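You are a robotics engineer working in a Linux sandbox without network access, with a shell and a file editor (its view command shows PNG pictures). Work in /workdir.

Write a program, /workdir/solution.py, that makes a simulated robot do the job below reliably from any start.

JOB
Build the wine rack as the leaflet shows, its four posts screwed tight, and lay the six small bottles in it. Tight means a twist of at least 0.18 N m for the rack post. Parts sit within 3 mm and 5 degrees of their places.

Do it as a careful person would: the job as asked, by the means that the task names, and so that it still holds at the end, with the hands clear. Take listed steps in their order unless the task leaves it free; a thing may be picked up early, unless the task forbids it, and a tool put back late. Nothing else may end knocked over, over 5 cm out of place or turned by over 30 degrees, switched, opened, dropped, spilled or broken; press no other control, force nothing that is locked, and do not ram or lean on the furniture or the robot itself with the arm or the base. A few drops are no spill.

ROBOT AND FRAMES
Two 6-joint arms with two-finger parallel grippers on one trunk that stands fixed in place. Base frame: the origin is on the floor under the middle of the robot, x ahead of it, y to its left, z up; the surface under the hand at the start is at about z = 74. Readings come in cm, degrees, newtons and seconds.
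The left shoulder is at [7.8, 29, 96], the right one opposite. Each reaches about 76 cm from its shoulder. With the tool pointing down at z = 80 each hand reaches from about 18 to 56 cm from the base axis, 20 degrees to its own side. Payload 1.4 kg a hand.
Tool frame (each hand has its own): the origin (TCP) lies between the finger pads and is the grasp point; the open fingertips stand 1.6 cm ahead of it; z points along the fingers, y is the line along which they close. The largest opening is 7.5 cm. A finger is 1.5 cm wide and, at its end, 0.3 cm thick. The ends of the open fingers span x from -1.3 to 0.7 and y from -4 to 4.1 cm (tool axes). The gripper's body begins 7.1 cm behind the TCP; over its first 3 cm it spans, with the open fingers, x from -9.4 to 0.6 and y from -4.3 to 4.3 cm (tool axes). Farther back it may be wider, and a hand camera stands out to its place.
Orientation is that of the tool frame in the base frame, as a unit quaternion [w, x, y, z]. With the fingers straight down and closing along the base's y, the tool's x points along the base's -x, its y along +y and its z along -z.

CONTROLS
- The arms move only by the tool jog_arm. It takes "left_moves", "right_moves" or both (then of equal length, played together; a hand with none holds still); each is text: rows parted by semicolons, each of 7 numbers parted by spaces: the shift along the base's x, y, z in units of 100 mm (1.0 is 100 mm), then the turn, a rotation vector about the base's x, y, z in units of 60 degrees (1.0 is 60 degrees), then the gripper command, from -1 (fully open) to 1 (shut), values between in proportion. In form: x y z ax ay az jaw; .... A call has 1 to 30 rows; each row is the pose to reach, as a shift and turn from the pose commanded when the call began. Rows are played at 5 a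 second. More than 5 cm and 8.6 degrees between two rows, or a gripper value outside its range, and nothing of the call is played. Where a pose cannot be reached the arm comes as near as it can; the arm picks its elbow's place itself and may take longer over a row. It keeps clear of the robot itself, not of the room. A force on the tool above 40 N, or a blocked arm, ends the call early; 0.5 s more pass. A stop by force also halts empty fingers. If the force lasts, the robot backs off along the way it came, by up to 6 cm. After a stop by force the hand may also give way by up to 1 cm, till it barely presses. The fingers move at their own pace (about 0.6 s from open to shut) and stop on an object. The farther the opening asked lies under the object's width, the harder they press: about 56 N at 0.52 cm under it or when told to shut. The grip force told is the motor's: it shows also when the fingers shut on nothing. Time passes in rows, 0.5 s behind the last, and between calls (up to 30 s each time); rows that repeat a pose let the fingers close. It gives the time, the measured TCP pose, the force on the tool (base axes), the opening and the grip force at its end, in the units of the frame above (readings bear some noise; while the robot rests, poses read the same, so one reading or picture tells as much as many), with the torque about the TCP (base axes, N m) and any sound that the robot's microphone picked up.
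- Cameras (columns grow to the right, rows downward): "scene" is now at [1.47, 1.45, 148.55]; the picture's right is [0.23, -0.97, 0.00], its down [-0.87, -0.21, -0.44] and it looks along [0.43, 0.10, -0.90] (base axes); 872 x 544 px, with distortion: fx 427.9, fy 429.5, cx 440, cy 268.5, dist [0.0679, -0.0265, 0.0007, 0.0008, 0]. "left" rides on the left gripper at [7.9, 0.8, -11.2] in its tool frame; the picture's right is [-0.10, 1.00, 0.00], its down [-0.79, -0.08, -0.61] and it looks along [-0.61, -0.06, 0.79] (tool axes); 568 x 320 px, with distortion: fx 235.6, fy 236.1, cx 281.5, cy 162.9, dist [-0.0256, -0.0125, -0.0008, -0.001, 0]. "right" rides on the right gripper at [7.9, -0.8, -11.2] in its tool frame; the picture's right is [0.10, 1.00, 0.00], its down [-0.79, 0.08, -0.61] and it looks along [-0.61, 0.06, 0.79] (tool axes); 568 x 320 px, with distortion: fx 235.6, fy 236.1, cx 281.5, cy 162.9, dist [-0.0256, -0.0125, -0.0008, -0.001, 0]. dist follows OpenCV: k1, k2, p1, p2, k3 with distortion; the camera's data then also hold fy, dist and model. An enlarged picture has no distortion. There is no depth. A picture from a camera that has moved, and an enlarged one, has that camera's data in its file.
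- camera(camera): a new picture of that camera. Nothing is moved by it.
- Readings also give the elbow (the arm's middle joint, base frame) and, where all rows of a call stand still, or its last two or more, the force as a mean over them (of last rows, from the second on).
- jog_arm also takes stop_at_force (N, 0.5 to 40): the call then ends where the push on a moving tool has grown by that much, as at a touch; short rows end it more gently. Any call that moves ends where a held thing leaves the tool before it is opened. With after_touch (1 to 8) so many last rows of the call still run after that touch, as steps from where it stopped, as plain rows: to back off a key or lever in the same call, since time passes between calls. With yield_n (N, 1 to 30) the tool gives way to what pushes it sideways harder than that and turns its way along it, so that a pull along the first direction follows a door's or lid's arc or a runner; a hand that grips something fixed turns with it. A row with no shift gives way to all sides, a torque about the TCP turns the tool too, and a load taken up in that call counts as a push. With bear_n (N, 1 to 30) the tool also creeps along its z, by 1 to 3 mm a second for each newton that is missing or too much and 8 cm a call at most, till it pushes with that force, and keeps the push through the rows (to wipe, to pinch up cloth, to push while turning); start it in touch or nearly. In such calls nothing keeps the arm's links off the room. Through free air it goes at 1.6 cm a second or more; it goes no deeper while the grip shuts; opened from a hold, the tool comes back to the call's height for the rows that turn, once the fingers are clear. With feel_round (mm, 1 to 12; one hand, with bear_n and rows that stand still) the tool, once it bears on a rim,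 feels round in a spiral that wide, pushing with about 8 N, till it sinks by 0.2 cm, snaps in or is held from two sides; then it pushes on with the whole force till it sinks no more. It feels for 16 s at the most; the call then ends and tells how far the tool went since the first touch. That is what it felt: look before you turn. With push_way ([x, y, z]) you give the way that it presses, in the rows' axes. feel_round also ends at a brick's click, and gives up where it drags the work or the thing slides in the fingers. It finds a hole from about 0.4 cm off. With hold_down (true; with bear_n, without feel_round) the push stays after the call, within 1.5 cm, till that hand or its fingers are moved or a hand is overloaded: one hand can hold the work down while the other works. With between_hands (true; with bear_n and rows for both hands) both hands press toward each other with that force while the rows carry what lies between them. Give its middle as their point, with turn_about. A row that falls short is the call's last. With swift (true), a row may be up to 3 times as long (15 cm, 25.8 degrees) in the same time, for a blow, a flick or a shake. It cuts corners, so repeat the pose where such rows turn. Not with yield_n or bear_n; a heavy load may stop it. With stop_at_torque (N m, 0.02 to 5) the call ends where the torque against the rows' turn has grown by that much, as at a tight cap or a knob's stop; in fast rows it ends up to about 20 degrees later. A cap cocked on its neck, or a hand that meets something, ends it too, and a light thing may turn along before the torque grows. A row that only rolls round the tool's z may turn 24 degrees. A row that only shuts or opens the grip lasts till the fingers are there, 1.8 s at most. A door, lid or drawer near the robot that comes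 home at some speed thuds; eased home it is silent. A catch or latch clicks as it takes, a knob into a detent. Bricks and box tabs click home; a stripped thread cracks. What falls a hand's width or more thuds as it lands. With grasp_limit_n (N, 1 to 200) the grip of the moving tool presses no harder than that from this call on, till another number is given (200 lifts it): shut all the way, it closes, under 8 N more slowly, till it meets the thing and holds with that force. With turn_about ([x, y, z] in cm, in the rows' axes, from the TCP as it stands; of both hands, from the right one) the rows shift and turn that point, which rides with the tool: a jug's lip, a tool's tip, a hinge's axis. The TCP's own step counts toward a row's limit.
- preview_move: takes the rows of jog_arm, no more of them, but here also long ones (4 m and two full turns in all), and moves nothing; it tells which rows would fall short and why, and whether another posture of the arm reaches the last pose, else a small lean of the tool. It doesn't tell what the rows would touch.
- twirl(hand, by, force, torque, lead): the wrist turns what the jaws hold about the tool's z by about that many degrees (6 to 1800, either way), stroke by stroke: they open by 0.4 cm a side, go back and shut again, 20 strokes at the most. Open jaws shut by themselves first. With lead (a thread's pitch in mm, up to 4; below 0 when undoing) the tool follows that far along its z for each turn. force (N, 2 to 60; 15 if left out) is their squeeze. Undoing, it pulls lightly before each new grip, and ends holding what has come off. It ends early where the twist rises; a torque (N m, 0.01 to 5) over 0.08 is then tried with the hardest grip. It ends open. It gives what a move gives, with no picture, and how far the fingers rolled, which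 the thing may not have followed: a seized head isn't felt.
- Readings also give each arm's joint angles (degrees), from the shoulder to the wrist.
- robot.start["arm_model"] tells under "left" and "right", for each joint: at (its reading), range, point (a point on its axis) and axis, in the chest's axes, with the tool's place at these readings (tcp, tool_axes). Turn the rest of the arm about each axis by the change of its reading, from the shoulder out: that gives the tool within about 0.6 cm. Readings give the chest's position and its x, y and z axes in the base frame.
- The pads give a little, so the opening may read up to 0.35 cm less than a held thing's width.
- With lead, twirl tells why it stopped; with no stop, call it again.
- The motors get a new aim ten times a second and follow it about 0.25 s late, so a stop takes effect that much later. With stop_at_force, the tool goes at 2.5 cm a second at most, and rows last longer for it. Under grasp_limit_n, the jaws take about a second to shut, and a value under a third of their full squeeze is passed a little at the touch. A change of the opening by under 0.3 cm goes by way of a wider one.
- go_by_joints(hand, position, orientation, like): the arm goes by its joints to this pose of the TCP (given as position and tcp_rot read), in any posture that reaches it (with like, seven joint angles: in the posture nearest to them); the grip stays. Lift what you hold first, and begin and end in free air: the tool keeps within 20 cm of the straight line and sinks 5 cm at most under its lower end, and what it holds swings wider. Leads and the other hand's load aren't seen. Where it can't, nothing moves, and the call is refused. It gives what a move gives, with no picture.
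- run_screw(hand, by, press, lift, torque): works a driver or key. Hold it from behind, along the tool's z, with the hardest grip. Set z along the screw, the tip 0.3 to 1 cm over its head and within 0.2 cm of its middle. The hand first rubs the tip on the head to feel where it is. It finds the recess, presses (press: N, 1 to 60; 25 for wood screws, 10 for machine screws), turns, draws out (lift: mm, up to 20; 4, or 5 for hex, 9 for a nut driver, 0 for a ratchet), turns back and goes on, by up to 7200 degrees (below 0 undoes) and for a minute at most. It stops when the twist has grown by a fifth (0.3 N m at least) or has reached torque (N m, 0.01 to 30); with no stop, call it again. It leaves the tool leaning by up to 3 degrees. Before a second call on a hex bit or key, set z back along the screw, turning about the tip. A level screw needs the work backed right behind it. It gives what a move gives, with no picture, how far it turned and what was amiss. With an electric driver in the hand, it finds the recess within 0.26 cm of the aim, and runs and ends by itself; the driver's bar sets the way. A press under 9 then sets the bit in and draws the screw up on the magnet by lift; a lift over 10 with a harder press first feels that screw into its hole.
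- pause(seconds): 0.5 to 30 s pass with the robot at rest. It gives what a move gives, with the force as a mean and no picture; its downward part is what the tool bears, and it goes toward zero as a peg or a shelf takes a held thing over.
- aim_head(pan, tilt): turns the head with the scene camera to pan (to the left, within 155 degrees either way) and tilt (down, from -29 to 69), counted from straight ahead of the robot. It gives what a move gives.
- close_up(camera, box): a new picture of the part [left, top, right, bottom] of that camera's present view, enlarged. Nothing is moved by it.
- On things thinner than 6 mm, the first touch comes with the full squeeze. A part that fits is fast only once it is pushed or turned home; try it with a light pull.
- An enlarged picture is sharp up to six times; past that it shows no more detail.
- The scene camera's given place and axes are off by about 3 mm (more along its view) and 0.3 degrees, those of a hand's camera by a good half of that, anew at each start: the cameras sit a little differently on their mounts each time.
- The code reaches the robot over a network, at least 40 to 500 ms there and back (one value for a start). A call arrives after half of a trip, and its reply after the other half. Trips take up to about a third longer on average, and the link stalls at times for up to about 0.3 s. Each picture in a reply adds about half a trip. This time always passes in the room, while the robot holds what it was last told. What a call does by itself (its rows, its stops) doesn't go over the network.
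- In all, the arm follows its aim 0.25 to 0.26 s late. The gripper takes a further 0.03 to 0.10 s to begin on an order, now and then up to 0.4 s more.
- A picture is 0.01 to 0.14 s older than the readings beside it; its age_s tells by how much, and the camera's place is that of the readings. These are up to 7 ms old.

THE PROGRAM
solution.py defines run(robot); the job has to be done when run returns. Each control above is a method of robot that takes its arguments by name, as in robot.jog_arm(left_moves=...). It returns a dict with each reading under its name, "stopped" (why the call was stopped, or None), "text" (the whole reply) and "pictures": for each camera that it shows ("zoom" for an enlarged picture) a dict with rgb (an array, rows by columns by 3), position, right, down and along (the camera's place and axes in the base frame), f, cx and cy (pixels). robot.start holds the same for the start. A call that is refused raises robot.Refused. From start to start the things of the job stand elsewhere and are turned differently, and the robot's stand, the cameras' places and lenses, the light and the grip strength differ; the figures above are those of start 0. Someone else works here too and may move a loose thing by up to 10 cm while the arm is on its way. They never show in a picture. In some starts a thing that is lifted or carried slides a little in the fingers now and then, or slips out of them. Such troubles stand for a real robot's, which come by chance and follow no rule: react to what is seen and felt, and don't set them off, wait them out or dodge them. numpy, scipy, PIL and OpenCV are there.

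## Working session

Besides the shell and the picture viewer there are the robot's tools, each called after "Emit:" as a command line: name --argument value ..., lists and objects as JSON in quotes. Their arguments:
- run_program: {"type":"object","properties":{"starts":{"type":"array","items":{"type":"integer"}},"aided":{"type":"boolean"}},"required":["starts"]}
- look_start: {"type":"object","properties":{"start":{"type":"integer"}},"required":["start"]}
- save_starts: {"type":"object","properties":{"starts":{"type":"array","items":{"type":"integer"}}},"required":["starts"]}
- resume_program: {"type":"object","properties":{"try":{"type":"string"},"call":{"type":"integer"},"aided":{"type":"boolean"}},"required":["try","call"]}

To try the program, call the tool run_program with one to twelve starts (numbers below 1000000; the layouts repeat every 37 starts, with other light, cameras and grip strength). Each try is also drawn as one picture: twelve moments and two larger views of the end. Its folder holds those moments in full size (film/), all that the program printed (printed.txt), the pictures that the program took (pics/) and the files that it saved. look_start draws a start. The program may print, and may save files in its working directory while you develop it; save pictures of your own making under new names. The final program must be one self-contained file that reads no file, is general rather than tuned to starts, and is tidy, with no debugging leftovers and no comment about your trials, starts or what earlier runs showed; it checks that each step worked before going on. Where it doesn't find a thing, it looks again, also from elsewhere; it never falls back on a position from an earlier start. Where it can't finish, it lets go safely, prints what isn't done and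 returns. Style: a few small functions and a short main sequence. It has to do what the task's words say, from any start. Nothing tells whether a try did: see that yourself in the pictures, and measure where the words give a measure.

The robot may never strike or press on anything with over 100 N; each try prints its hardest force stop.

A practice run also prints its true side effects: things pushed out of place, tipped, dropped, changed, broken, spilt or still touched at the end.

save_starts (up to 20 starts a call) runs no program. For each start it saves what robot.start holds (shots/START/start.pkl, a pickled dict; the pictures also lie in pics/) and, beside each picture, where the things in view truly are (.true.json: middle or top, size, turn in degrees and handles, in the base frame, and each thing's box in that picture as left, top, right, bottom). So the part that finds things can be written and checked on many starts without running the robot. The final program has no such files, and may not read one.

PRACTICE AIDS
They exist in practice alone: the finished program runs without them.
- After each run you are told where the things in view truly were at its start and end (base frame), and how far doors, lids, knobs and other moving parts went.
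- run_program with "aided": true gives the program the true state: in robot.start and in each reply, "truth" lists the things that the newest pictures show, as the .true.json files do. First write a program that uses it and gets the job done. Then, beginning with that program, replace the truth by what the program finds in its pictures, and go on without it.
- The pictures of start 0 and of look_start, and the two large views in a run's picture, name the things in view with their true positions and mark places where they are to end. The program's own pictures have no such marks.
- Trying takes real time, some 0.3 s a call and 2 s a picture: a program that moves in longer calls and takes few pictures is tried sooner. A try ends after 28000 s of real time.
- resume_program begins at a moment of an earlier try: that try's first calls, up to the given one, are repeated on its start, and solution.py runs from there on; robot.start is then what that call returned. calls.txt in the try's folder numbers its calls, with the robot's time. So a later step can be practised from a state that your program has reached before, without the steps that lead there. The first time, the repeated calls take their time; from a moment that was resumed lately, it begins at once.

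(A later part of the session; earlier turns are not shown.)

```bash
cd /workdir && cat src/d_find.py src/e_arm.py
```

```text
# ---------------------------------------------------------------- finding things

def level(P, flats):
    """Height of the surface under each point: the table, a board or the base."""
    z = np.full(P.shape[:-1], TABLE)
    for flat in flats:
        over = (np.abs(apply(inv(flat.T), P)[..., :2]) < flat.kind.size[:2] / 2).all(-1)
        z[over] = TABLE + (SLAB if flat.kind is BASE else flat.kind.size[2])
    return z


def table_middle(things, otherwise):
    """The y between the two boards, which lie left and right on the table."""
    ys = [t.middle[1] for t in things if t.kind is BOARD]
    return np.mean(ys) if len(ys) == 2 and 58 < abs(ys[0] - ys[1]) < 70 else otherwise


def facing(kind, T, eye):
    """Round things are turned about their axis so that their x points toward the eye."""
    return T @ turn('z', heading(((eye - T[..., :3, 3])[..., None, :] @ T[..., :3, :3])[..., 0, :])) if kind.round else T


def put_down(kind, rest, x, y, yaw, flats):
    """The pose that a thing takes there; one that lies across a board's edge is tilted."""
    T = shift(x, y, TABLE) @ turn('z', yaw)
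    if kind not in LOOSE or kind.round and rest[2, 2] > 0.9:
        return shift(z=level(T[:3, 3], flats) - TABLE if kind in LOOSE else 0) @ T @ rest
    centres, radii = apply(rest, kind.balls[:, :3]), kind.balls[:, 3]
    lowest, weight = centres[:, 2] - radii, np.average(centres[:, 0], weights=radii ** 3)
    slopes = np.linspace(-0.15, 0.15, 31)
    lifts = (level(apply(T, centres), flats) - TABLE - lowest + lowest.min() - slopes[:, None] * centres[:, 0]).max(1)
    best = np.argmin(lifts + slopes * weight + 0.3 * np.abs(slopes))
    return T @ shift(z=lifts[best]) @ turn('y', -np.degrees(slopes[best])) @ rest


def paint_share(picture, kind, T):
    return np.prod([0.15 + 0.85 * picture.painted(colour, picture.pixels(P, T)) for colour, P in kind.paint.items()], 0)


def seeds(picture, P, D, n):
    """Rows of x, y and yaw that lay some level edge point (P, D) of a thing on some edge of the picture."""
    edge, angle = picture.edge_map
    v, u = RNG.choice(np.argwhere(edge & (picture.hidden == 0)), n).T
    k = RNG.choice(np.flatnonzero(np.abs(D[:, 2]) < 0.2), n)
    here, there = (picture.places(np.c_[u - d * np.sin(angle[v, u]), v + d * np.cos(angle[v, u])], TABLE + 0.4 + P[k, 2:]) for d in (0, 1))
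    yaw = heading(there - here) - heading(D[k]) + RNG.choice((0, 180), n)
    return np.c_[here[:, :2] - (turn('z', yaw)[:, :2, :3] @ P[k, :, None])[..., 0], yaw]


def guesses(picture, kind, rest, keep):
    """The likeliest x, y and yaw for a thing that rests in this way."""
    standing = kind.round and rest[2, 2] > 0.9
    P, D = Thing(kind, rest).edges(np.array([50.0, 0, 70]) if standing else np.array([-30.0 * (kind is LEAFLET), 0, 150]))
    scale, turning = picture.f / (picture.eye[2] - TABLE), 0 if standing else 115 / kind.size.max()

    def rate(X, count, width):
        T = facing(kind, shift(X[:, 0], X[:, 1], TABLE + 0.4) @ turn('z', X[:, 2]) @ rest, picture.eye)
        paint, some = paint_share(picture, kind, T), RNG.permutation(len(P))[:count]
        ok = paint > 0.35
        u = picture.pixels(P[some], T[ok])
        way = picture.pixels(P[some] + 0.1 * D[some], T[ok]) - u
        paint[ok] = picture.match(u, way[..., ::-1] * [-1, 1], width * scale) * paint[ok] ** 0.5
        return paint * ok

    if standing:
        X = picture.places(RNG.uniform(0, picture.size, (40000, 2)), TABLE)
    else:
        X = seeds(picture, apply(rest, P), D @ rest[:3, :3].T, 50000)
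    X = X[(X[:, 0] > 12 + kind.size[1] / 2) & (X[:, 0] < 82) & (np.abs(X[:, 1]) < 76 - kind.size[1] / 2)]
    for cells, count, width in ((200, 24, 0.6), (60, 50, 0.4), (30, 80, 0.25), (20, 110, 0.2), (keep, 150, 0.15)):
        scores = np.concatenate([rate(part, count, width) for part in np.array_split(X, 1 + len(X) // 3000)])
        X = X[np.argsort(-scores)[:20 * cells]]
        best = X[np.sort(np.unique(np.floor(X[:, :2] / 3) @ [1, 100], return_index=True)[1])[:cells]]
        X = np.repeat(best, 30, 0)
        X += RNG.normal(size=X.shape) * [width, width, width * turning] * (np.arange(len(X))[:, None] % 30) / 18
    return best


def sliding(cm, deg):
    """Covariance for a thing that may have slid on its surface."""
    return spread([cm, cm, 0.001], [0.005, 0.005, deg])


def leeway(thing, cm):
    """Covariance for a resting thing whose place is known to about so many cm."""
    if thing.kind.round and thing.T[2, 2] > 0.9:
        return spread([cm, cm, 0.1], [0.1, 0.1, 0.01])
    return spread([cm, cm, 0.1], [0.7, 0.7, 80 * cm / thing.kind.size.max()])


def refine(picture, thing, others, cov, reaches=(4, 3, 2, 1.5, 1.2)):
    """Fits one thing to a picture. Gives the share of its edges that are found, and the share that show."""
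    adjust([picture], [thing], others, [([thing], thing.middle, cov)], reaches)
    found, count = support([picture], [thing], others)
    return found, count / max(1, len(thing.edges(picture.eye)[0]))


def overlaps(thing, others):
    if thing.kind is BOARD:
        return any(t.kind is BOARD and norm(t.middle - thing.middle) < 25 for t in others)
    centres, radii = thing.balls
    return any((t.dist(centres, 3) < 0.5 * radii - 0.3).mean() > 0.08 for t in others if t.kind is not BOARD)


def gone(picture, thing, others):
    """Whether the picture shows the thing's place well, and the thing is not there."""
    if picture.f < 5 * norm(thing.middle - picture.eye):
        return False
    trial = Thing(thing.kind, thing.T)
    found, shown = refine(picture, trial, [t for t in others if t is not thing], spread(0.3, [0.5, 0.5, 2]))
    return shown > 0.6 and found < 0.42


def find(picture, known, kinds, strict=0.84):
    """Adds to known the things of these kinds that it lacks and that show in the picture.

    The wood's grain can look like a small thing, so that has to show about the share strict of its edges, a larger one less."""
    def lower(thing):
        level_pose = thing.T @ inv(rests[thing])
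        (x, y), yaw, u = level_pose[:2, 3], heading(level_pose[:3, 0]), picture.pixels(thing.middle[None])
        for _ in range(3 * (thing.kind is not LEAFLET)):
            thing.T = put_down(thing.kind, rests[thing], x, y, yaw, [t for t in known if t.kind in (BOARD, BASE) and t is not thing])
            x, y = picture.places(u, thing.middle[2])[0, :2] - thing.middle[:2] + [x, y]

    def merit(thing):
        if overlaps(thing, known) or abs(thing.middle[1] - table_middle(known, thing.middle[1])) > TABLE_HALF:
            return 0
        found, shown = refine(picture, thing, known, spread(0.4, 2 if thing.kind is LEAFLET else [0.3, 0.3, 2]))
        allowance = {BOTTLE: 0.22, TIE: 0, POST: 0.15 * (thing.middle[2] > TABLE + 4)}.get(thing.kind, 0.14)
        if thing.kind in LOOSE and found < strict - allowance:
            return 0
        return (0.3 + (found - 0.3) * min(1, 1.3 * shown)) * paint_share(picture, thing.kind, thing.T) ** 0.5

    def cover(thing):
        if thing.kind is LEAFLET:
            picture.hide(apply(thing.T, grid((-15, 15), (-21, 21), 0)))
        elif thing.kind in LOOSE:
            picture.hide_balls(*thing.balls)

    hidden = picture.hidden.copy()
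    for thing in known:
        cover(thing)
    for kind in [kind for kind in kinds for _ in range(2)]:
        lacking = kind.count - sum(t.kind is kind for t in known)
        rests = {Thing(kind, shift(x, y, TABLE + 0.4) @ turn('z', yaw) @ rest): rest
                 for rest in kind.rests * bool(lacking) for x, y, yaw in guesses(picture, kind, rest, 2 * lacking + 2)}
        for thing in rests:
            lower(thing)
        merits = {thing: merit(thing) for thing in rests}
        while lacking and merits and max(merits.values()) > (0.5 if kind in LOOSE else 0.4):
            best = max(merits, key=merits.get)
            before, merits[best] = merits[best], merit(best)
            if merits[best] >= before - 0.03:
                del merits[best]
                lower(best)
                known.append(best)
                cover(best)
                lacking -= 1
    picture.hidden = hidden


# ---------------------------------------------------------------- the robot

PARK = np.array([-125, 8, 78, 80, 90, 0.0])
LAG = np.array([0.45, 1.3, 1.0, 1.0, 0.9, 0.9])
BOTTLE_SAG = np.array([0, 1.5, 1.2, 10, 10, 0])
POSTURE, WIDE, EMPTY = 0.4, 7.5, 0.4
LEANS = np.linspace(-10, 10, 21)
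HEAD_VIEW, HAND_VIEW, GRIP_VIEW = np.array([872, 544]), (0, 0, 568, 320), (100, 32, 470, 242)


class Link:
    """Calls the robot's controls and keeps the newest readings."""

    def __init__(self, robot):
        self.robot, self.now = robot, robot.start

    def __call__(self, control, **arguments):
        try:
            reply = getattr(self.robot, control)(**arguments)
        except self.robot.Refused as why:
            raise Trouble(f'{control} was refused: {why}') from None
        self.now = {**self.now, **reply}
        return reply

    def picture(self, camera, box):
        shot = next(iter(self('close_up', camera=camera, box=[int(v) for v in box])['pictures'].values()))
        T = shift(*shot['position'])
        T[:3, :3] = Rotation.from_matrix(np.c_[shot['right'], shot['down'], shot['along']]).as_matrix()
        return Picture(shot['rgb'], T, shot['f'], (shot['cx'], shot['cy']))


def finger_section(z):
    """A finger's least x and its thickness at z (tool axes)."""
    return np.interp(z, [-6.5, -2.5, 1.6], [-9.4, -3.6, -0.8]), np.interp(z, [-6.5, -2.5, 1.6], [2.4, 1.1, 0.3])


@functools.cache
def hand_balls(side, width):
    """Balls that fill the hand (tool frame); those far from the pads include some slack."""
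    balls = []
    for z in (1.45, 0.7, -0.2, -1.2, -2.4, -3.7, -5.0, -6.3):
        back, thick = finger_section(z)
        r = thick / 2
        for x in np.linspace(0.7 - r, back + r, int((0.7 - back) / max(0.8, 2 * r)) + 2):
            balls += [(x, way * (width / 2 + r), z, 1.2 * r) for way in (-1, 1)]
    balls += [(x, y, -8.7, 2.0) for x in (-0.7, -3.2, -5.6, -8.1) for y in (-3, -1, 1, 3)]
    balls += [(-4.4, 0, z, 3.8) for z in (-12, -15, -18)] + [(x, 0.5 * side, -13, 1.7) for x in (1, 3.5, 6)]
    return np.array(balls + [(8.8, 0.8 * side, -12.3, 2.4)])


LINK_BALLS = {0: np.array([(0, 0, z, 6) for z in (20, 26)], float),
              1: np.array([(x, 0, 1 + x / 5, 5.5) for x in (5, 10, 15, 20)]),
              2: np.array([(0, 0, 0, 5), (3.7, 0, 1, 4.5)]),
              3: np.array([(0, 0, 0, 4), (0, 0, 4, 4.5), (0, 0, 7, 3.5)])}


class Arm:
    """One arm. Its joints truly stand at reading + offset, and their friction makes them stop short of their aim."""

    def __init__(self, link, name):
        self.link, self.name, self.side = link, name, SIDE[name]
        self.aim, self.jaw, self.way = self.reading, WIDE, np.ones(6)
        self.lag, self.sag = LAG.copy(), np.zeros(6)
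        self.held, self.grip, self.astray = None, None, False
        # The hand starts turned by some degrees from its reading, but only some millimetres beside it.
        causes = np.eye(15)
        causes[12:, :6] = -jacobian(self.side, self.reading)[:3]
        causes *= [0.7, 0.8, 0.8, 3.5, 2, 2.5, *[POSTURE] * 6, 0.5, 0.6, 0.4]
        self.errors, self.doubt = np.zeros(15), causes @ causes.T

    @property
    def reading(self):
        return np.delete(self.link.now[f'{self.name}_joint angles'], 2)

    @property
    def offset(self):
        return self.errors[:6] + self.errors[6:12]

    @property
    def q(self):
        return self.reading + self.offset

    @property
    def T(self):
        return shift(*self.errors[12:]) @ forward(self.side, self.q)

    @property
    def width(self):
        return self.link.now[f'{self.name}_width']

    @property
    def torque(self):
        return self.link.now[f'{self.name}_torque']

    @property
    def parked(self):
        return np.abs(self.q - PARK).max() < 8

    def reach(self, T):
        """Joint angles for tool poses, and their margin from the limits."""
        q = inverse(self.side, shift(*-self.errors[12:]) @ T)
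        return q, np.minimum(q - self.offset - LOWEST, HIGHEST - q + self.offset).min(-1)

    def nearest(self, T):
        """Like reach, but where a pose is just out of reach the tool leans a little."""
        poses = T.reshape(-1, 4, 4)
        ahead = shift(*poses[:, :3, 3].T) @ turn('z', -self.side * self.reach(poses)[0][:, 0])
        q, margin = self.reach(ahead @ turn('y', LEANS[:, None]) @ inv(ahead) @ poses)
        best = (margin.clip(max=0.5) - 0.1 * np.abs(LEANS[:, None])).argmax(0), np.arange(len(poses))
        return q[best].reshape(*T.shape[:-2], 6), margin[best]

    def joints(self, T):
        q, margin = self.nearest(T)
        if margin.min() < -0.5:
            raise Trouble(f'out of the {self.name} arm\'s reach')
        return q

    def balls(self, q, width=None, loaded=False):
        """Centres (one set for each row of q) and radii of the balls that fill arm, hand and load."""
        frames = links(self.side, q)
        hand = hand_balls(self.side, round(max(self.width, self.jaw) if width is None else width, 1))
        parts = [(frames[k], balls) for k, balls in LINK_BALLS.items()] + [(frames[-1], hand)]
        if loaded and self.held:
            parts.append((frames[-1] @ self.grip, self.held.kind.balls))
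        return np.concatenate([apply(T, b[:, :3]) for T, b in parts], -2) + self.errors[12:], np.concatenate([b[:, 3] for _, b in parts])

    # -------- moving

    def rows(self, aims):
        moves = between(forward(self.side, self.aim), forward(self.side, np.array(aims))) / TWIST_UNITS / [10, 10, 10, 60, 60, 60]
        return ';'.join(' '.join(f'{v:.5f}' for v in (*row, 1 - 2 * self.jaw / WIDE)) for row in moves)

    def paced(self, aims, pace):
        """The aims with more between them, so that no row goes farther than pace cm."""
        out = [self.aim]
        for aim in np.clip(aims, LOWEST, HIGHEST):
            way = forward(self.side, np.linspace(out[-1], aim, 9))
            cm, deg = apart(way[:-1], way[1:])
            rows = max(8 * cm.max() / pace, max(8 * deg.max(), np.abs(aim - out[-1]).max()) / min(8.2, 3 * pace))
            out += list(np.linspace(out[-1], aim, 2 + int(rows))[1:])
        return out[1:]

    def play(self, aims, pace=3.0, **options):
        """Sends the motors through these aims. Gives why the arm stopped early, or None."""
        aims = self.paced(aims, pace)
        while aims:
            turns = apart(forward(self.side, self.aim), forward(self.side, np.array(aims[:30])))[1]
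            count = int(np.cumprod(turns < 168).sum())
            reply = self.link('jog_arm', **{f'{self.name}_moves': self.rows(aims[:count])}, **options)
            self.aim, aims = self.reading if reply['stopped'] else aims[count - 1], aims[count:]
            self.astray |= 'out of reach' in reply['text']
            self.carry()
            if reply['stopped']:
                return reply['stopped']

    def push(self, aims, pace=3.0, **options):
        stopped = self.play(aims, pace, **options)
        if stopped:
            raise Trouble(f'the {self.name} arm was stopped: {stopped}')

    def carry(self):
        if self.held:
            self.held.T = self.T @ self.grip

    def load(self, q):
        """How far the motors have to aim beyond q to bear what the hand holds; only a bottle weighs enough to tell."""
        if not self.held or self.held.kind is not BOTTLE:
            return 0
        heights = (forward(self.side, q + np.eye(7, 6)) @ self.grip @ shift(z=7))[:, 2, 3]
        return BOTTLE_SAG * (heights[:6] - heights[6])

    def leads(self, path):
        """Aims that take the joints along the path in spite of their friction and load."""
        aims, last, lead = [], self.q, self.aim - self.reading
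        for q in path:
            moving = np.abs(q - last) > 0.1
            self.way = np.where(moving, np.sign(q - last), self.way)
            lead, last = np.where(moving, self.sag + self.load(q) + self.lag * self.way, lead), np.where(moving, q, last)
            aims.append(q - self.offset + lead)
        return aims

    def follow(self, path, pace=3.0, free=True, rest=1):
        """Takes the joints along a path. Where that ends in free air, what they lack tells of their friction and load."""
        moving = np.abs(np.array(path) - self.q).max(0) > 0.1
        aims = self.leads(path)
        self.push(aims + aims[-1:] * rest, pace)
        if free:
            error = np.clip(path[-1] - self.q, -1, 1) * moving
            self.sag = np.clip(self.sag + 0.5 * error, -3, 3)
            self.lag = np.clip(self.lag + 0.25 * error * self.way + 0.05 * (LAG - self.lag), 0.4 * LAG, 1.8 * LAG)

    def glide(self, T, pace=1.0, free=True):
        """Takes the tool along a straight line."""
        self.follow(self.joints(straight(self.T, T, pace, 2.5 * pace)), 1.5 * pace + 2, free)

    def withdraw(self, T):
        """Takes the tool along a straight line, as far as it reaches."""
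        q, margin = self.nearest(straight(self.T, T))
        self.follow(q[:max(1, np.cumprod(margin > -2).sum())], 3.5)

    def settle(self, T, within, tries=3):
        """Corrects the tool's pose till it is near enough; height counts half."""
        for _ in range(tries):
            if norm((T - self.T)[:3, 3] * [1, 1, 0.5]) < within and apart(T, self.T)[1] < 8 * within:
                return
            self.glide(T)

    def wiggle(self, T, size, rows=16):
        """Aims at T while each joint swings across its friction by some degrees more."""
        aim = self.joints(T) - self.offset + self.sag
        swing = np.sin(2 * np.pi * np.arange(1, rows + 1)[:, None] / [4.3, 5.2, 6.1, 4.7, 3.9, 7.3] + RNG.uniform(0, 6.3, 6))
        self.push([*(aim + swing * (self.lag + size * np.array([1, 1, 1, 1.7, 1.7, 3]))), aim], 4.5)

    def relax(self):
        """Stops pressing."""
        self.push([self.reading + self.sag])

    def set_jaw(self, width, **options):
        self.jaw = float(np.clip(width, 0, WIDE))
        self.push([self.aim] * 3, **options)

    def resync(self):
        """Makes the motors' aim known again."""
        now = self.link.now
        self.link('go_by_joints', hand=self.name, position=now[f'{self.name}_position'], orientation=now[f'{self.name}_tcp_rot'],
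                  like=now[f'{self.name}_joint angles'])
        self.aim, self.sag, self.astray = np.delete(now[f'{self.name}_joint angles'], 2), np.zeros(6), False

    # -------- the joints' errors: a lasting part, one that changes with the posture, and a shift of the whole arm

    def forget_posture(self, degrees):
        keep = np.r_[np.ones(6), np.full(6, np.exp(-degrees / 40)), np.ones(3)]
        self.errors *= keep
        self.doubt = self.doubt * np.outer(keep, keep) + np.diag(1 - keep ** 2) * POSTURE ** 2

    def pose_doubt(self):
        H = np.c_[np.tile(jacobian(self.side, self.q), 2), np.eye(6, 3)]
        return H, H @ self.doubt @ H.T + spread(0.03, 0.05)

    def learn(self, T, cov):
        """Takes in that the tool was seen at T."""
        for _ in range(2):
            H, before = self.pose_doubt()
            gain = self.doubt @ H.T @ inv(before)
            self.errors += gain @ between(self.T, T)
        after = inv(inv(before) + inv(cov + spread(0.1, 0.2)))
        self.doubt -= gain @ (before - after) @ gain.T
        self.carry()

    def picture(self, box):
        """What the hand's camera sees in this box of its view, with the robot masked."""
        picture = self.link.picture(self.name, box)
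        picture.T = self.T @ inv(forward(self.side, self.reading)) @ picture.T
        picture.hide_trunk()
        for way in (-1, 1):
            for ends in ((1.7, -2.5), (-2.5, -7.1)):
                picture.hide(apply(self.T, np.array([
                    (x, way * (self.width / 2 + y), z) for z in ends for back, thick in [finger_section(z)] for x in (0.7, back) for y in (0, thick)])))
        picture.hide(apply(self.T, grid((0.8, -9.4), (-4.4, 4.4), (-6.9, -10.1))))
        return picture
```

```bash
cd /workdir && cat src/f_cell.py src/g_plan.py
```

```text
# ---------------------------------------------------------------- the cell: what is where, looking at it, and moving through it

FEW = 25


def block(name, size, T):
    return Thing(Kind(name, size, [Slab(size, 0.05)]), T)


class Cell:
    """things holds all that has been found; those that are built in are also in rack, and posts not yet tight also in slack.

    misses holds the arm and the tool's pose of each grasp that has failed."""

    def __init__(self, robot):
        self.link = Link(robot)
        self.arms = [Arm(self.link, name) for name in SIDE]
        self.things, self.rack, self.slack, self.misses, self.wary, self.drags = [], [], [], [], True, 0
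        self.fixed = [block('trunk', (40, 90, 30), shift(TRUNK_FRONT - 20, 0, TRUNK_TOP - 30)), block('neck', (16, 16, 70), shift(0, 0, 86))]
        self.fixed += [block('shoulder', (13, 13, 14), shift(6, y, 86)) for y in (-30, 30)]
        self.head, self.head_fix, self.lens = None, np.eye(4), robot.start['pictures']['scene']['dist']

    def all(self, *kinds):
        return [t for t in self.things if t.kind in kinds]

    def loose(self, kinds=LOOSE):
        return [t for t in self.all(*kinds) if t not in self.rack and all(t is not arm.held for arm in self.arms)]

    @property
    def base(self):
        return self.rack[0]

    def release(self, thing):
        """Counts the thing as loose again."""
        self.rack, self.slack = ([t for t in things if t is not thing] for things in (self.rack, self.slack))

    # -------- looking

    def head_boxes(self, points):
        u = (self.head.pixels(points) - self.head.centre) / self.head.f
        r2 = (u ** 2).sum(1, keepdims=True).clip(0, 1.5)
        u = u * (1 + self.lens[0] * r2 + self.lens[1] * r2 ** 2) * self.head.f + self.head.centre
        return u.min(0), u.max(0)

    def head_picture(self, low, high):
        """An enlarged picture from the head that holds this box of its view, with the arms masked."""
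        half = HEAD_VIEW * np.clip(((high - low) / HEAD_VIEW).max(), 0.22, 1) / 2
        middle = np.clip((low + high) / 2, half, HEAD_VIEW - half)
        picture = self.link.picture('scene', np.r_[middle - half, middle + half])
        picture.T = self.head_fix @ picture.T
        picture.hide_trunk()
        for arm in self.arms:
            picture.hide_balls(*arm.balls(arm.q, arm.width))
        return picture

    def close_up(self, things, margin=12):
        low, high = self.head_boxes(np.vstack([t.balls[0] for t in things]))
        return self.head_picture(low - margin, high + margin)

    def overview(self):
        """The whole table from the head, with both arms out of the way."""
        for arm in self.arms:
            self.park(arm)
        low, high = np.clip(self.head_boxes(grid((18, 84), (-78, 78), TABLE)), 0, HEAD_VIEW)
        size = HEAD_VIEW * (high[0] - low[0] + 24) / 3 / HEAD_VIEW[0]
        corners = grid(np.linspace(low[0], high[0] - size[0], 3), (high[1] - size[1], high[1] - 2 * size[1] + 10))
        return mosaic([self.head_picture(corner, corner + size) for corner in corners])

    def look(self, arm, again=True):
        """Takes a picture with the hand's camera and learns from the things in it where the hand truly is."""
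        picture, T = arm.picture(HAND_VIEW), arm.T
        riders = {rider: inv(T) @ rider.T for rider in (picture, arm.held) if rider}
        landmarks = [t for t in self.things if t is not arm.held and t.dist(T[:3, 3], 40) < 40]
        doubt, fits = arm.pose_doubt()[1], []

        def ride(tool):
            for rider, mount in riders.items():
                rider.T = tool @ mount

        for cov in (1.5 * doubt, 3 * doubt + spread(0.8, 1.2), 3 * doubt + spread(0.8, 1.2)):
            ride(inv(search([picture], landmarks, self.things, T[:3, 3], cov)) @ T)
            after = adjust([picture], landmarks, self.things, [(riders, T[:3, 3], cov)])[1]
            found, count = support([picture], landmarks, self.things)
            fits.append((found - 20 / max(1, count), picture.T @ inv(riders[picture]), after))
            ride(T)
            if fits[-1][0] > 0.68:
                break
        share, seen, after = max(fits, key=lambda fit: fit[0])
        if share > 0.5:
            arm.learn(seen, after)
            ride(seen)
            arm.carry()
        elif again:
            self.link('pause', seconds=1.5)
            arm.carry()
            return self.look(arm, False)
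        return picture, share > 0.5

    def track(self, pictures, things, cov, centre=None):
        """Fits things, as one body, to pictures. Gives the share of their edges that are found, and how many show."""
        centre, before = things[0].middle if centre is None else centre, [t.T for t in things]
        motion = search(pictures, things, self.things, centre, cov)
        for thing in things:
            thing.T = motion @ thing.T
        adjust(pictures, things, self.things, [(things, centre, cov)])
        share, count = support(pictures, things, self.things)
        if share < 0.5 or count < FEW:
            for thing, T in zip(things, before):
                thing.T = T
        return share, count

    # -------- moving

    def gaps(self, centres, radii, skip=()):
        """For the table and each obstacle, how far each set of balls keeps from it."""
        low, high = centres.reshape(-1, 3).min(0) - 9, centres.reshape(-1, 3).max(0) + 9
        gaps = {None: (centres[..., 2] - TABLE - radii).min(-1)}
        for thing in self.fixed + self.things:
            reach = np.abs(thing.T[:3, :3]) @ thing.kind.size / 2
            if thing not in skip and (thing.middle + reach > low).all() and (thing.middle - reach < high).all():
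                gaps[thing] = (thing.dist(centres, 9.0) - radii).min(-1)
        return gaps

    def clearance(self, arm, q):
        return np.min(list(self.gaps(*arm.balls(q, loaded=True), [arm.held]).values()), 0)

    def route(self, arm, goal):
        """Joint angles to pass through to the goal, clear of everything."""
        ends = np.array([arm.q, goal])
        tight = self.clearance(arm, ends)
        weight = np.array([1, 1, 0.8, 0.5, 0.45, 0.3])

        def free(a, b):
            q = np.linspace(a, b, 2 + int(np.abs((b - a) * weight).sum() / 2))
            need = np.minimum(2.2, (tight - 0.3 + 0.05 * np.abs((q[:, None] - ends) * weight).sum(-1)).min(1))
            return (self.clearance(arm, q) > need).all()

        def grow(tree, target):
            near = min(tree, key=lambda path: norm((path[-1] - target) * weight))
            q = near[-1] + (target - near[-1]) * min(1, 20 / norm((target - near[-1]) * weight))
            if free(near[-1], q):
                tree.append(near + [q])
                return tree[-1]

        if free(*ends):
            return [goal]
        trees = [[ends[0]]], [[goal]]
        for k in range(1200):
            target = ends[0] + RNG.uniform() * (goal - ends[0]) + RNG.normal(size=6) * RNG.uniform(5, 20 + k / 10) - [0, 8, 4, 0, 0, 0]
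            new = grow(trees[k % 2], np.clip(target, LOWEST + 6, HIGHEST - 6))
            if new:
                other = min(trees[1 - k % 2], key=lambda path: norm((path[-1] - new[-1]) * weight))
                if free(new[-1], other[-1]):
                    path = (new + other[::-1])[::1 - 2 * (k % 2)]
                    break
        else:
            raise Trouble(f'no free way for the {arm.name} arm')
        for _ in range(25):
            i, j = np.sort(RNG.integers(len(path) - 1, size=2))
            a, b = (path[k] + RNG.uniform() * (path[k + 1] - path[k]) for k in (i, j))
            if i < j and free(a, b):
                path[i + 1:j + 1] = [a, b]
        return path[1:]

    def travel(self, arm, goal):
        for other in self.arms:
            if other is not arm and np.abs(goal - PARK).max() > 1:
                self.park(other)
        if arm.astray:
            arm.resync()
        path = self.route(arm, goal)
        arm.forget_posture(norm(goal - arm.q))
        arm.follow(path, rest=4)
        if arm.astray or np.abs(goal - arm.q).max() > 5:
            arm.resync()
        if np.abs(goal - arm.q).max() > 2.5:
            arm.follow([goal], rest=3)

    def park(self, arm):
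        if not arm.parked:
            self.travel(arm, PARK)


# ---------------------------------------------------------------- taking stock

ALL_KINDS = (BASE, LEAFLET, BOARD, *LOOSE)
LOOKOUTS = ((30, 8, 82, 82, 90, 45), (-25, 20, 70, 80, 100, -65), (5, 38, 46, 82, 80, -105))
MORE_LOOKOUTS = ((-15, 35, 47, 82, 90, 110), (-55, 10, 80, 82, 90, -70), (25, 30, 56, 82, 90, -112))


def lacking(cell):
    return [kind for kind in ALL_KINDS if len(cell.all(kind)) < kind.count]


def weed(cell, picture, built=()):
    """Forgets the loose things, and these built ones, that are not where the picture should show them. Gives them."""
    lost = [t for t in (*cell.loose(), *cell.slack, *built) if gone(picture, t, cell.things)]
    for thing in lost:
        cell.release(thing)
        cell.things.remove(thing)
    return lost


def look_around(cell, view, anyway=()):
    """Looks down on the table from above all things, for those that the head's view lacks; last, makes do with fainter finds."""
    pictures = [view]
    for lookouts, arm, k in itertools.product((LOOKOUTS, MORE_LOOKOUTS), cell.arms, range(3)):
        if lookouts is anyway or lacking(cell):
            cell.travel(arm, np.array(lookouts[k], float))
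            picture, placed = cell.look(arm)
            if placed:
                pictures.append(picture)
                for some in pictures[::-1] if weed(cell, picture) else [picture]:
                    find(some, cell.things, lacking(cell))
    for strict, picture in itertools.product((0.75, 0.6), pictures):
        if lacking(cell):
            sure = list(cell.things)
            find(picture, cell.things, lacking(cell), strict)
            cell.things = [t for t in cell.things if t in sure or not any(gone(other, t, cell.things) for other in pictures)]


def get_ready(cell):
    """Clears the head's view, finds everything, and learns how the cameras and the joints err."""
    for arm in cell.arms:
        arm.resync()
        arm.push([arm.aim + [0, -12, 0, -8, 0, 0], np.r_[PARK[0], -12, 100, 70, PARK[4:]], PARK], 4)
    cell.link('aim_head', pan=0, tilt=60)
    cell.head = cell.link.picture('scene', (0, 0, *HEAD_VIEW))
    view = cell.overview()
    find(view, cell.things, ALL_KINDS)
    parts, given = cell.all(BASE, *LOOSE), view.T
    adjust([view], parts, cell.things, [([view], view.eye, spread([0.02, 0.02, 0.4], [0.3, 0.3, 0.01]))]
           + [([t], t.middle, sliding(1, 2)) for t in parts], (3, 2, 1.5, 1.2))
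    for thing in cell.all(BOARD, LEAFLET):
        cell.track([view], [thing], sliding(1.2, 1))
    cell.head_fix = view.T @ inv(given)
    cell.head.T = cell.head_fix @ cell.head.T
    look_around(cell, view, anyway=LOOKOUTS)
    if not cell.all(BASE):
        raise Trouble('the base was not found')
    cell.rack = cell.all(BASE)


def survey(cell):
    """Finds out anew where everything is."""
    view = cell.overview()
    if not any(cell.track([view], cell.rack, sliding(cm, 3 * cm))[0] > 0.6 for cm in (0.5, 2, 5, 5, 8, 8)):
        raise Trouble('the rack was not found')
    for thing in cell.all(BOARD) + cell.loose():
        cell.track([view], [thing], leeway(thing, 0.4))
    weed(cell, view)
    find(view, cell.things, lacking(cell))
    look_around(cell, view)


# ---------------------------------------------------------------- planning how a thing gets to its place

APPROACH, LIFT = 7.0, 5.0
RELAY, BLOCKED, UNCHECKED = 3.0, 10.0, 1.0


class Grasp(NamedTuple):
    """The tool's pose in the thing's frame, what lies between the pads, and whether the thing can be built in like this."""
    G: np.ndarray
    width: float
    cost: float
    final: bool = False


def round_grasp(height, tilt, roll, back=0.0):
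    """tilt is counted from the thing's top; with roll 0 the camera is on the side of its top."""
    return shift(back, 0, height) @ turn('y', 180 + tilt) @ turn('z', roll)


def bar_grasps(width, floor, places):
    """Across a bar, with the fingertips at the height floor; places holds x, cost and final."""
    grasps = []
    for (x, cost, final), tilt in itertools.product(places, (0, -15, 15, -30, 30, -45)):
        G = turn('y', 180 + tilt)
        lowest = apply(G, grid((-0.8, 0.7), 0, 1.6))[:, 2].min()
        grasps.append(Grasp(shift(x, 0, floor - lowest) @ G, width, cost + (tilt / 30) ** 2, final))
    return grasps


RAIL_GRASPS = bar_grasps(2.0, 0.7, [(-3.75, 0, True), (3.75, 0, True), (-10.6, 3, False), (10.6, 3, False)])
GRASPS = {
    BOTTLE_RAIL: RAIL_GRASPS,
    NECK_RAIL: RAIL_GRASPS,
    TIE: bar_grasps(2.4, 0.15, [(0, 0, True), (-2.5, 0.8, True), (2.5, 0.8, True), (-5.5, 2, False), (5.5, 2, False)]),
    POST: [Grasp(round_grasp(5.2, 15, 180), 2.5, 0, True)]
    + [Grasp(round_grasp(5.2, tilt, roll), 2.5, 0.3) for tilt in (0, 35, 50) for roll in (0, 180)]
    + [Grasp(round_grasp(5.8, 63, 180), 2.5, 2)]
    + [Grasp(round_grasp(4.5, tilt, roll, 0.7), 2.5, 1) for tilt in (50, 65, 80, 100, 125) for roll in (0, 180)],
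    BOTTLE: [Grasp(round_grasp(7.5, tilt, roll), 5.0, abs(tilt - 65) / 60, True) for tilt in (42, 52, 62, 90, 115) for roll in (0, 180)]
    + [Grasp(round_grasp(3.5, tilt, roll), 5.0, 2) for tilt in (120, 140) for roll in (0, 180)]
    + [Grasp(round_grasp(16, tilt, roll), 2.45, 1.5) for tilt, roll in ((0, 0), (30, 180), (60, 180), (90, 0))],
    STUD: [Grasp(round_grasp(3.5, tilt, 180), 0.8, abs(tilt - 15) / 40) for tilt in (0, 15, 35)]}


class Step(NamedTuple):
    """The arm takes the thing with the tool at source and lets go of it at goal. blockers would be in the way."""
    cost: float
    arm: Arm
    thing: Thing
    grasp: Grasp
    source: np.ndarray
    goal: np.ndarray
    final: bool
    blockers: list


def strain(margin):
    return np.where(margin > 2, 2.5 * np.exp(-margin.clip(0) / 6), np.inf)


def judge(cell, arm, thing, T, grasp, sweep=1, opening=1.4):
    """Cost of each symmetric way to hold the thing at T, and for each the loose things in the way.

    With sweep, so many ways in a row have to be free."""
    tools = T @ thing.kind.symmetries @ grasp.G
    ways = np.stack([tools @ shift(z=-d) for d in np.linspace(0, APPROACH, 4)] + [shift(z=d) @ tools for d in (LIFT / 2, LIFT)], 1)
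    q, margin = arm.reach(ways)
    centres, radii = arm.balls(q, grasp.width + opening)
    gaps = {t: gap.min(1) for t, gap in cell.gaps(centres, radii, [thing]).items()}
    if thing is not arm.held:
        gaps[thing] = (Thing(thing.kind, T).dist(centres[:, :4], 7.0) - radii).min((1, 2)) + 0.3
    # The robot keeps its arms off the trunk by their readings, not by where they truly are.
    as_read = cell.fixed[0].dist(arm.balls(q - arm.offset, grasp.width + opening)[0] - arm.errors[12:]) - radii
    costs, blocked = strain(margin.min(1)) + 3 * np.exp(-as_read.min((1, 2)).clip(-3) / 0.9), {}
    for cm, deg in (apart(tool, tools) for other, tool in cell.misses if other is arm):
        costs += 1.5 * ((cm < 3) & (deg < 25))
    lifted = apply(shift(z=np.linspace(0, LIFT, 4)) @ T, thing.kind.balls[:, :3])
    crowding = [t for t, gap in cell.gaps(lifted, thing.kind.balls[:, 3], [thing]).items() if gap.min() < -0.6 and t in cell.loose()]
    for other, gap in gaps.items():
        if other is None or other is thing or other.kind in (BOARD, BASE):
            costs += np.where(gap > -0.05, 0.3 * np.exp(-gap.clip(0) / 0.5), np.inf)
        elif other in cell.loose():
            blocked[other] = gap < 0.2
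            costs += np.where(blocked[other], BLOCKED, 3 * np.exp(-gap.clip(0) / 0.6))
        else:
            gap = gap - (1 if other.kind is LEAFLET else 0 if other in cell.rack else 0.3)
            costs += np.where(gap > 0.1, 3 * np.exp(-gap.clip(0) / 0.6), np.inf)
    worst = np.argmax([np.roll(costs, k) for k in range(sweep)], 0)
    worst = (np.arange(len(costs)) - worst) % len(costs)
    return costs[worst] + BLOCKED * len(crowding), [crowding + [t for t in blocked if blocked[t][k]] for k in worst]


def rough_costs(arm, kind, poses):
    """For each pose and grasp, a guess at the cost that heeds only the arm's reach and the table."""
    tools = poses[:, None, None] @ kind.symmetries @ np.array([g.G for g in GRASPS[kind]])[:, None]
    hand = hand_balls(arm.side, 4.0)[::3]
    above = (tools[..., 2, :3] @ hand[:, :3].T - hand[:, 3]).min(-1) + tools[..., 2, 3] > TABLE - 0.3
    costs = np.full(above.shape, np.inf)
    costs[above] = strain(np.minimum(arm.reach(tools[above])[1], arm.reach(shift(z=LIFT) @ tools[above])[1]))
    return costs.min(-1) + UNCHECKED


def free_spots(cell, thing, rests, count):
    """Poses in which the thing may be put down, on the boards, near them or on the base, and their costs."""
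    flats, kind, n = cell.all(BOARD, BASE), thing.kind, 10 * count
    corners = np.vstack([apply(t.T, grid((-1, 1), (-1, 1), 0) * t.kind.size / 2) for t in flats])
    low, high = corners.min(0) - [2, 11, 0], corners.max(0) + [5, 11, 0]
    place, yaw = RNG.uniform(low, high, (n, 3)), RNG.uniform(0, 360, n)
    place[::3, 1], yaw[::2] = RNG.normal(cell.base.middle[1], 10, len(place[::3])), np.round(yaw[::2] / 90) * 90
    place[:, 2] = level(place, flats)
    T = shift(*place.T) @ turn('z', yaw) @ np.array(rests)[RNG.integers(len(rests), size=n)]
    centres, radii = apply(T, kind.balls[:, :3]), kind.balls[:, 3]
    foot = np.concatenate([centres[:, ::2] + d for d in grid((-1, 1), (-1, 1), 0) * (0.5 + 0.4 * kind.size[1])], 1)
    rise, outer = level(foot, flats) - place[:, 2:], norm((foot - place[:, None])[..., :2], axis=-1) > max(7, 0.25 * kind.size[0])
    firm = (((rise == 0) | (rise < 0) & outer) & ((foot > low) & (foot < high))[..., :2].all(-1)).all(1)
    T, centres = T[firm], centres[firm]
    gap = (norm(centres[:, :, None] - apply(cell.base.T, STUDS + UP * 3), axis=-1).min(2) - radii).min(1)
    gap = np.min([gap] + [g for t, g in cell.gaps(centres, radii, [thing, *flats]).items() if t], 0)
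    T, gap = T[gap > 1.5][:count], gap[gap > 1.5][:count]
    return T, np.exp(-gap / 4) + 1.5 * (T[:, 2, 2] < 0.5) + norm(T[:, :3, 3] - thing.middle, axis=1) / 60


def cheapest_chain(costs, first_spot, first_goal):
    """costs[pose, hold] lists the starts, then the spots for regrasping, then the goals.

    Gives the least cost and the chain of (pose, hold), each pair of which is one carry."""
    starts, spots, goals = np.split(costs, [first_spot, first_goal])
    so_far, chains, best = starts.min(0), [[(s, h)] for h, s in enumerate(starts.argmin(0))], (np.inf, [])
    for _ in range(3):
        total = so_far + goals
        goal, hold = np.unravel_index(total.argmin(), total.shape)
        if total.min() < best[0]:
            best = total.min(), chains[hold] + [(first_goal + goal, hold)]
        if not len(spots):
            break
        down = so_far + spots
        up, came = down.min(1, keepdims=True) + spots + RELAY, down.argmin(1)
        so_far, chains = up.min(0), [chains[came[s]] + [(first_spot + s, came[s]), (first_spot + s, h)] for h, s in enumerate(up.argmin(0))]
    return best


def starting_poses(thing):
    """A bar may also be taken as if it were rolled a little: the pads turn it to fit."""
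    rolls = np.array([0] if thing.kind.round else [0, -12, 12, -24, 24])
    return thing.T @ shift(z=np.abs(rolls) / 30) @ turn('x', rolls), np.abs(rolls) / 3


def first_step(cell, thing, goals, goal_costs, final, relays, limit):
    """The first carry of the cheapest way to one of the goals, or None. Only the holds that look best are judged in full."""
    kind, (starts, start_costs) = thing.kind, starting_poses(thing)
    spots, spot_costs = free_spots(cell, thing, kind.rests[:1 + kind.round], relays) if relays else (np.zeros((0, 4, 4)), [])
    poses, holds = np.concatenate([starts, spots, goals]), list(itertools.product(cell.arms, GRASPS[kind]))
    first_spot, first_goal = len(starts), len(starts) + len(spots)
    extra = (np.r_[start_costs, spot_costs, goal_costs][:, None] + [grasp.cost for _, grasp in holds]) / 2
    extra[first_goal:, [final and not grasp.final for _, grasp in holds]] = np.inf
    costs, judged = np.hstack([rough_costs(arm, kind, poses) for arm in cell.arms]) + extra, {}
    while True:
        total, chain = cheapest_chain(costs, first_spot, first_goal)
        fresh = [link for link in chain if link not in judged]
        if total >= limit:
            return None
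        if not fresh:
            break
        pose, hold = min(fresh, key=lambda link: first_spot <= link[0] < first_goal)
        arm, grasp = holds[hold]
        ways, blockers = judge(cell, arm, thing, poses[pose], grasp, 7 if final and kind is POST and pose >= first_goal else 1)
        judged[pose, hold] = poses[pose] @ kind.symmetries[ways.argmin()], blockers[ways.argmin()]
        costs[pose, hold] = ways.min() + extra[pose, hold]
        if len(judged) % 100 == 0:
            costs += [[2.0 * ((p, h) not in judged) for h in range(len(holds))] for p in range(len(poses))]
    (arm, grasp), (source, here), (goal, there) = holds[chain[0][1]], judged[chain[0]], judged[chain[1]]
    return Step(total, arm, thing, grasp, source, goal, final and len(chain) == 2, here + there + judged[chain[-1]][1])


def best_step(cell, things, goals, goal_costs=None, final=True):
    """The best next carry for getting one of the things to one of the goals."""
    best, goal_costs = None, np.zeros(len(goals)) if goal_costs is None else goal_costs
    for relays, thing in itertools.product((0, 150, 500), things * bool(len(goals))):
        if not best or best.cost > {0: 0, 150: RELAY + 4 * UNCHECKED, 500: 2 * BLOCKED}[relays]:
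            best = first_step(cell, thing, goals, goal_costs, final, relays, best.cost if best else 4 * BLOCKED) or best
    if not best:
        raise Trouble(f'no way to move a {things[0].kind.name}')
    return best


def step_aside(cell, thing):
    """A carry that takes the thing away from where it is, and keeps it from the rack and the strip between the boards."""
    spots, costs = free_spots(cell, thing, thing.kind.rests[:1 + (thing.T[2, 2] < 0.5 and thing.kind.round)], 400)
    sideways = np.abs(apply(spots, thing.kind.balls[:, :3])[..., 1] - building_site(cell)[1, 3]).min(1)
    ok = (sideways > 22) & (norm(spots[:, :3, 3] - thing.T[:3, 3], axis=1) > 10)
    crowding = 4 * np.exp((22 - sideways) / 8) * (thing.kind is BOTTLE)
    return best_step(cell, [thing], spots[ok], (2 * costs + crowding)[ok], final=False)


def building_site(cell):
    """Where both arms reach the base well: crosswise between the boards, its y pointing away from the robot."""
    return shift(37.5, table_middle(cell.things, cell.base.middle[1]), TABLE) @ turn('z', -90)
```

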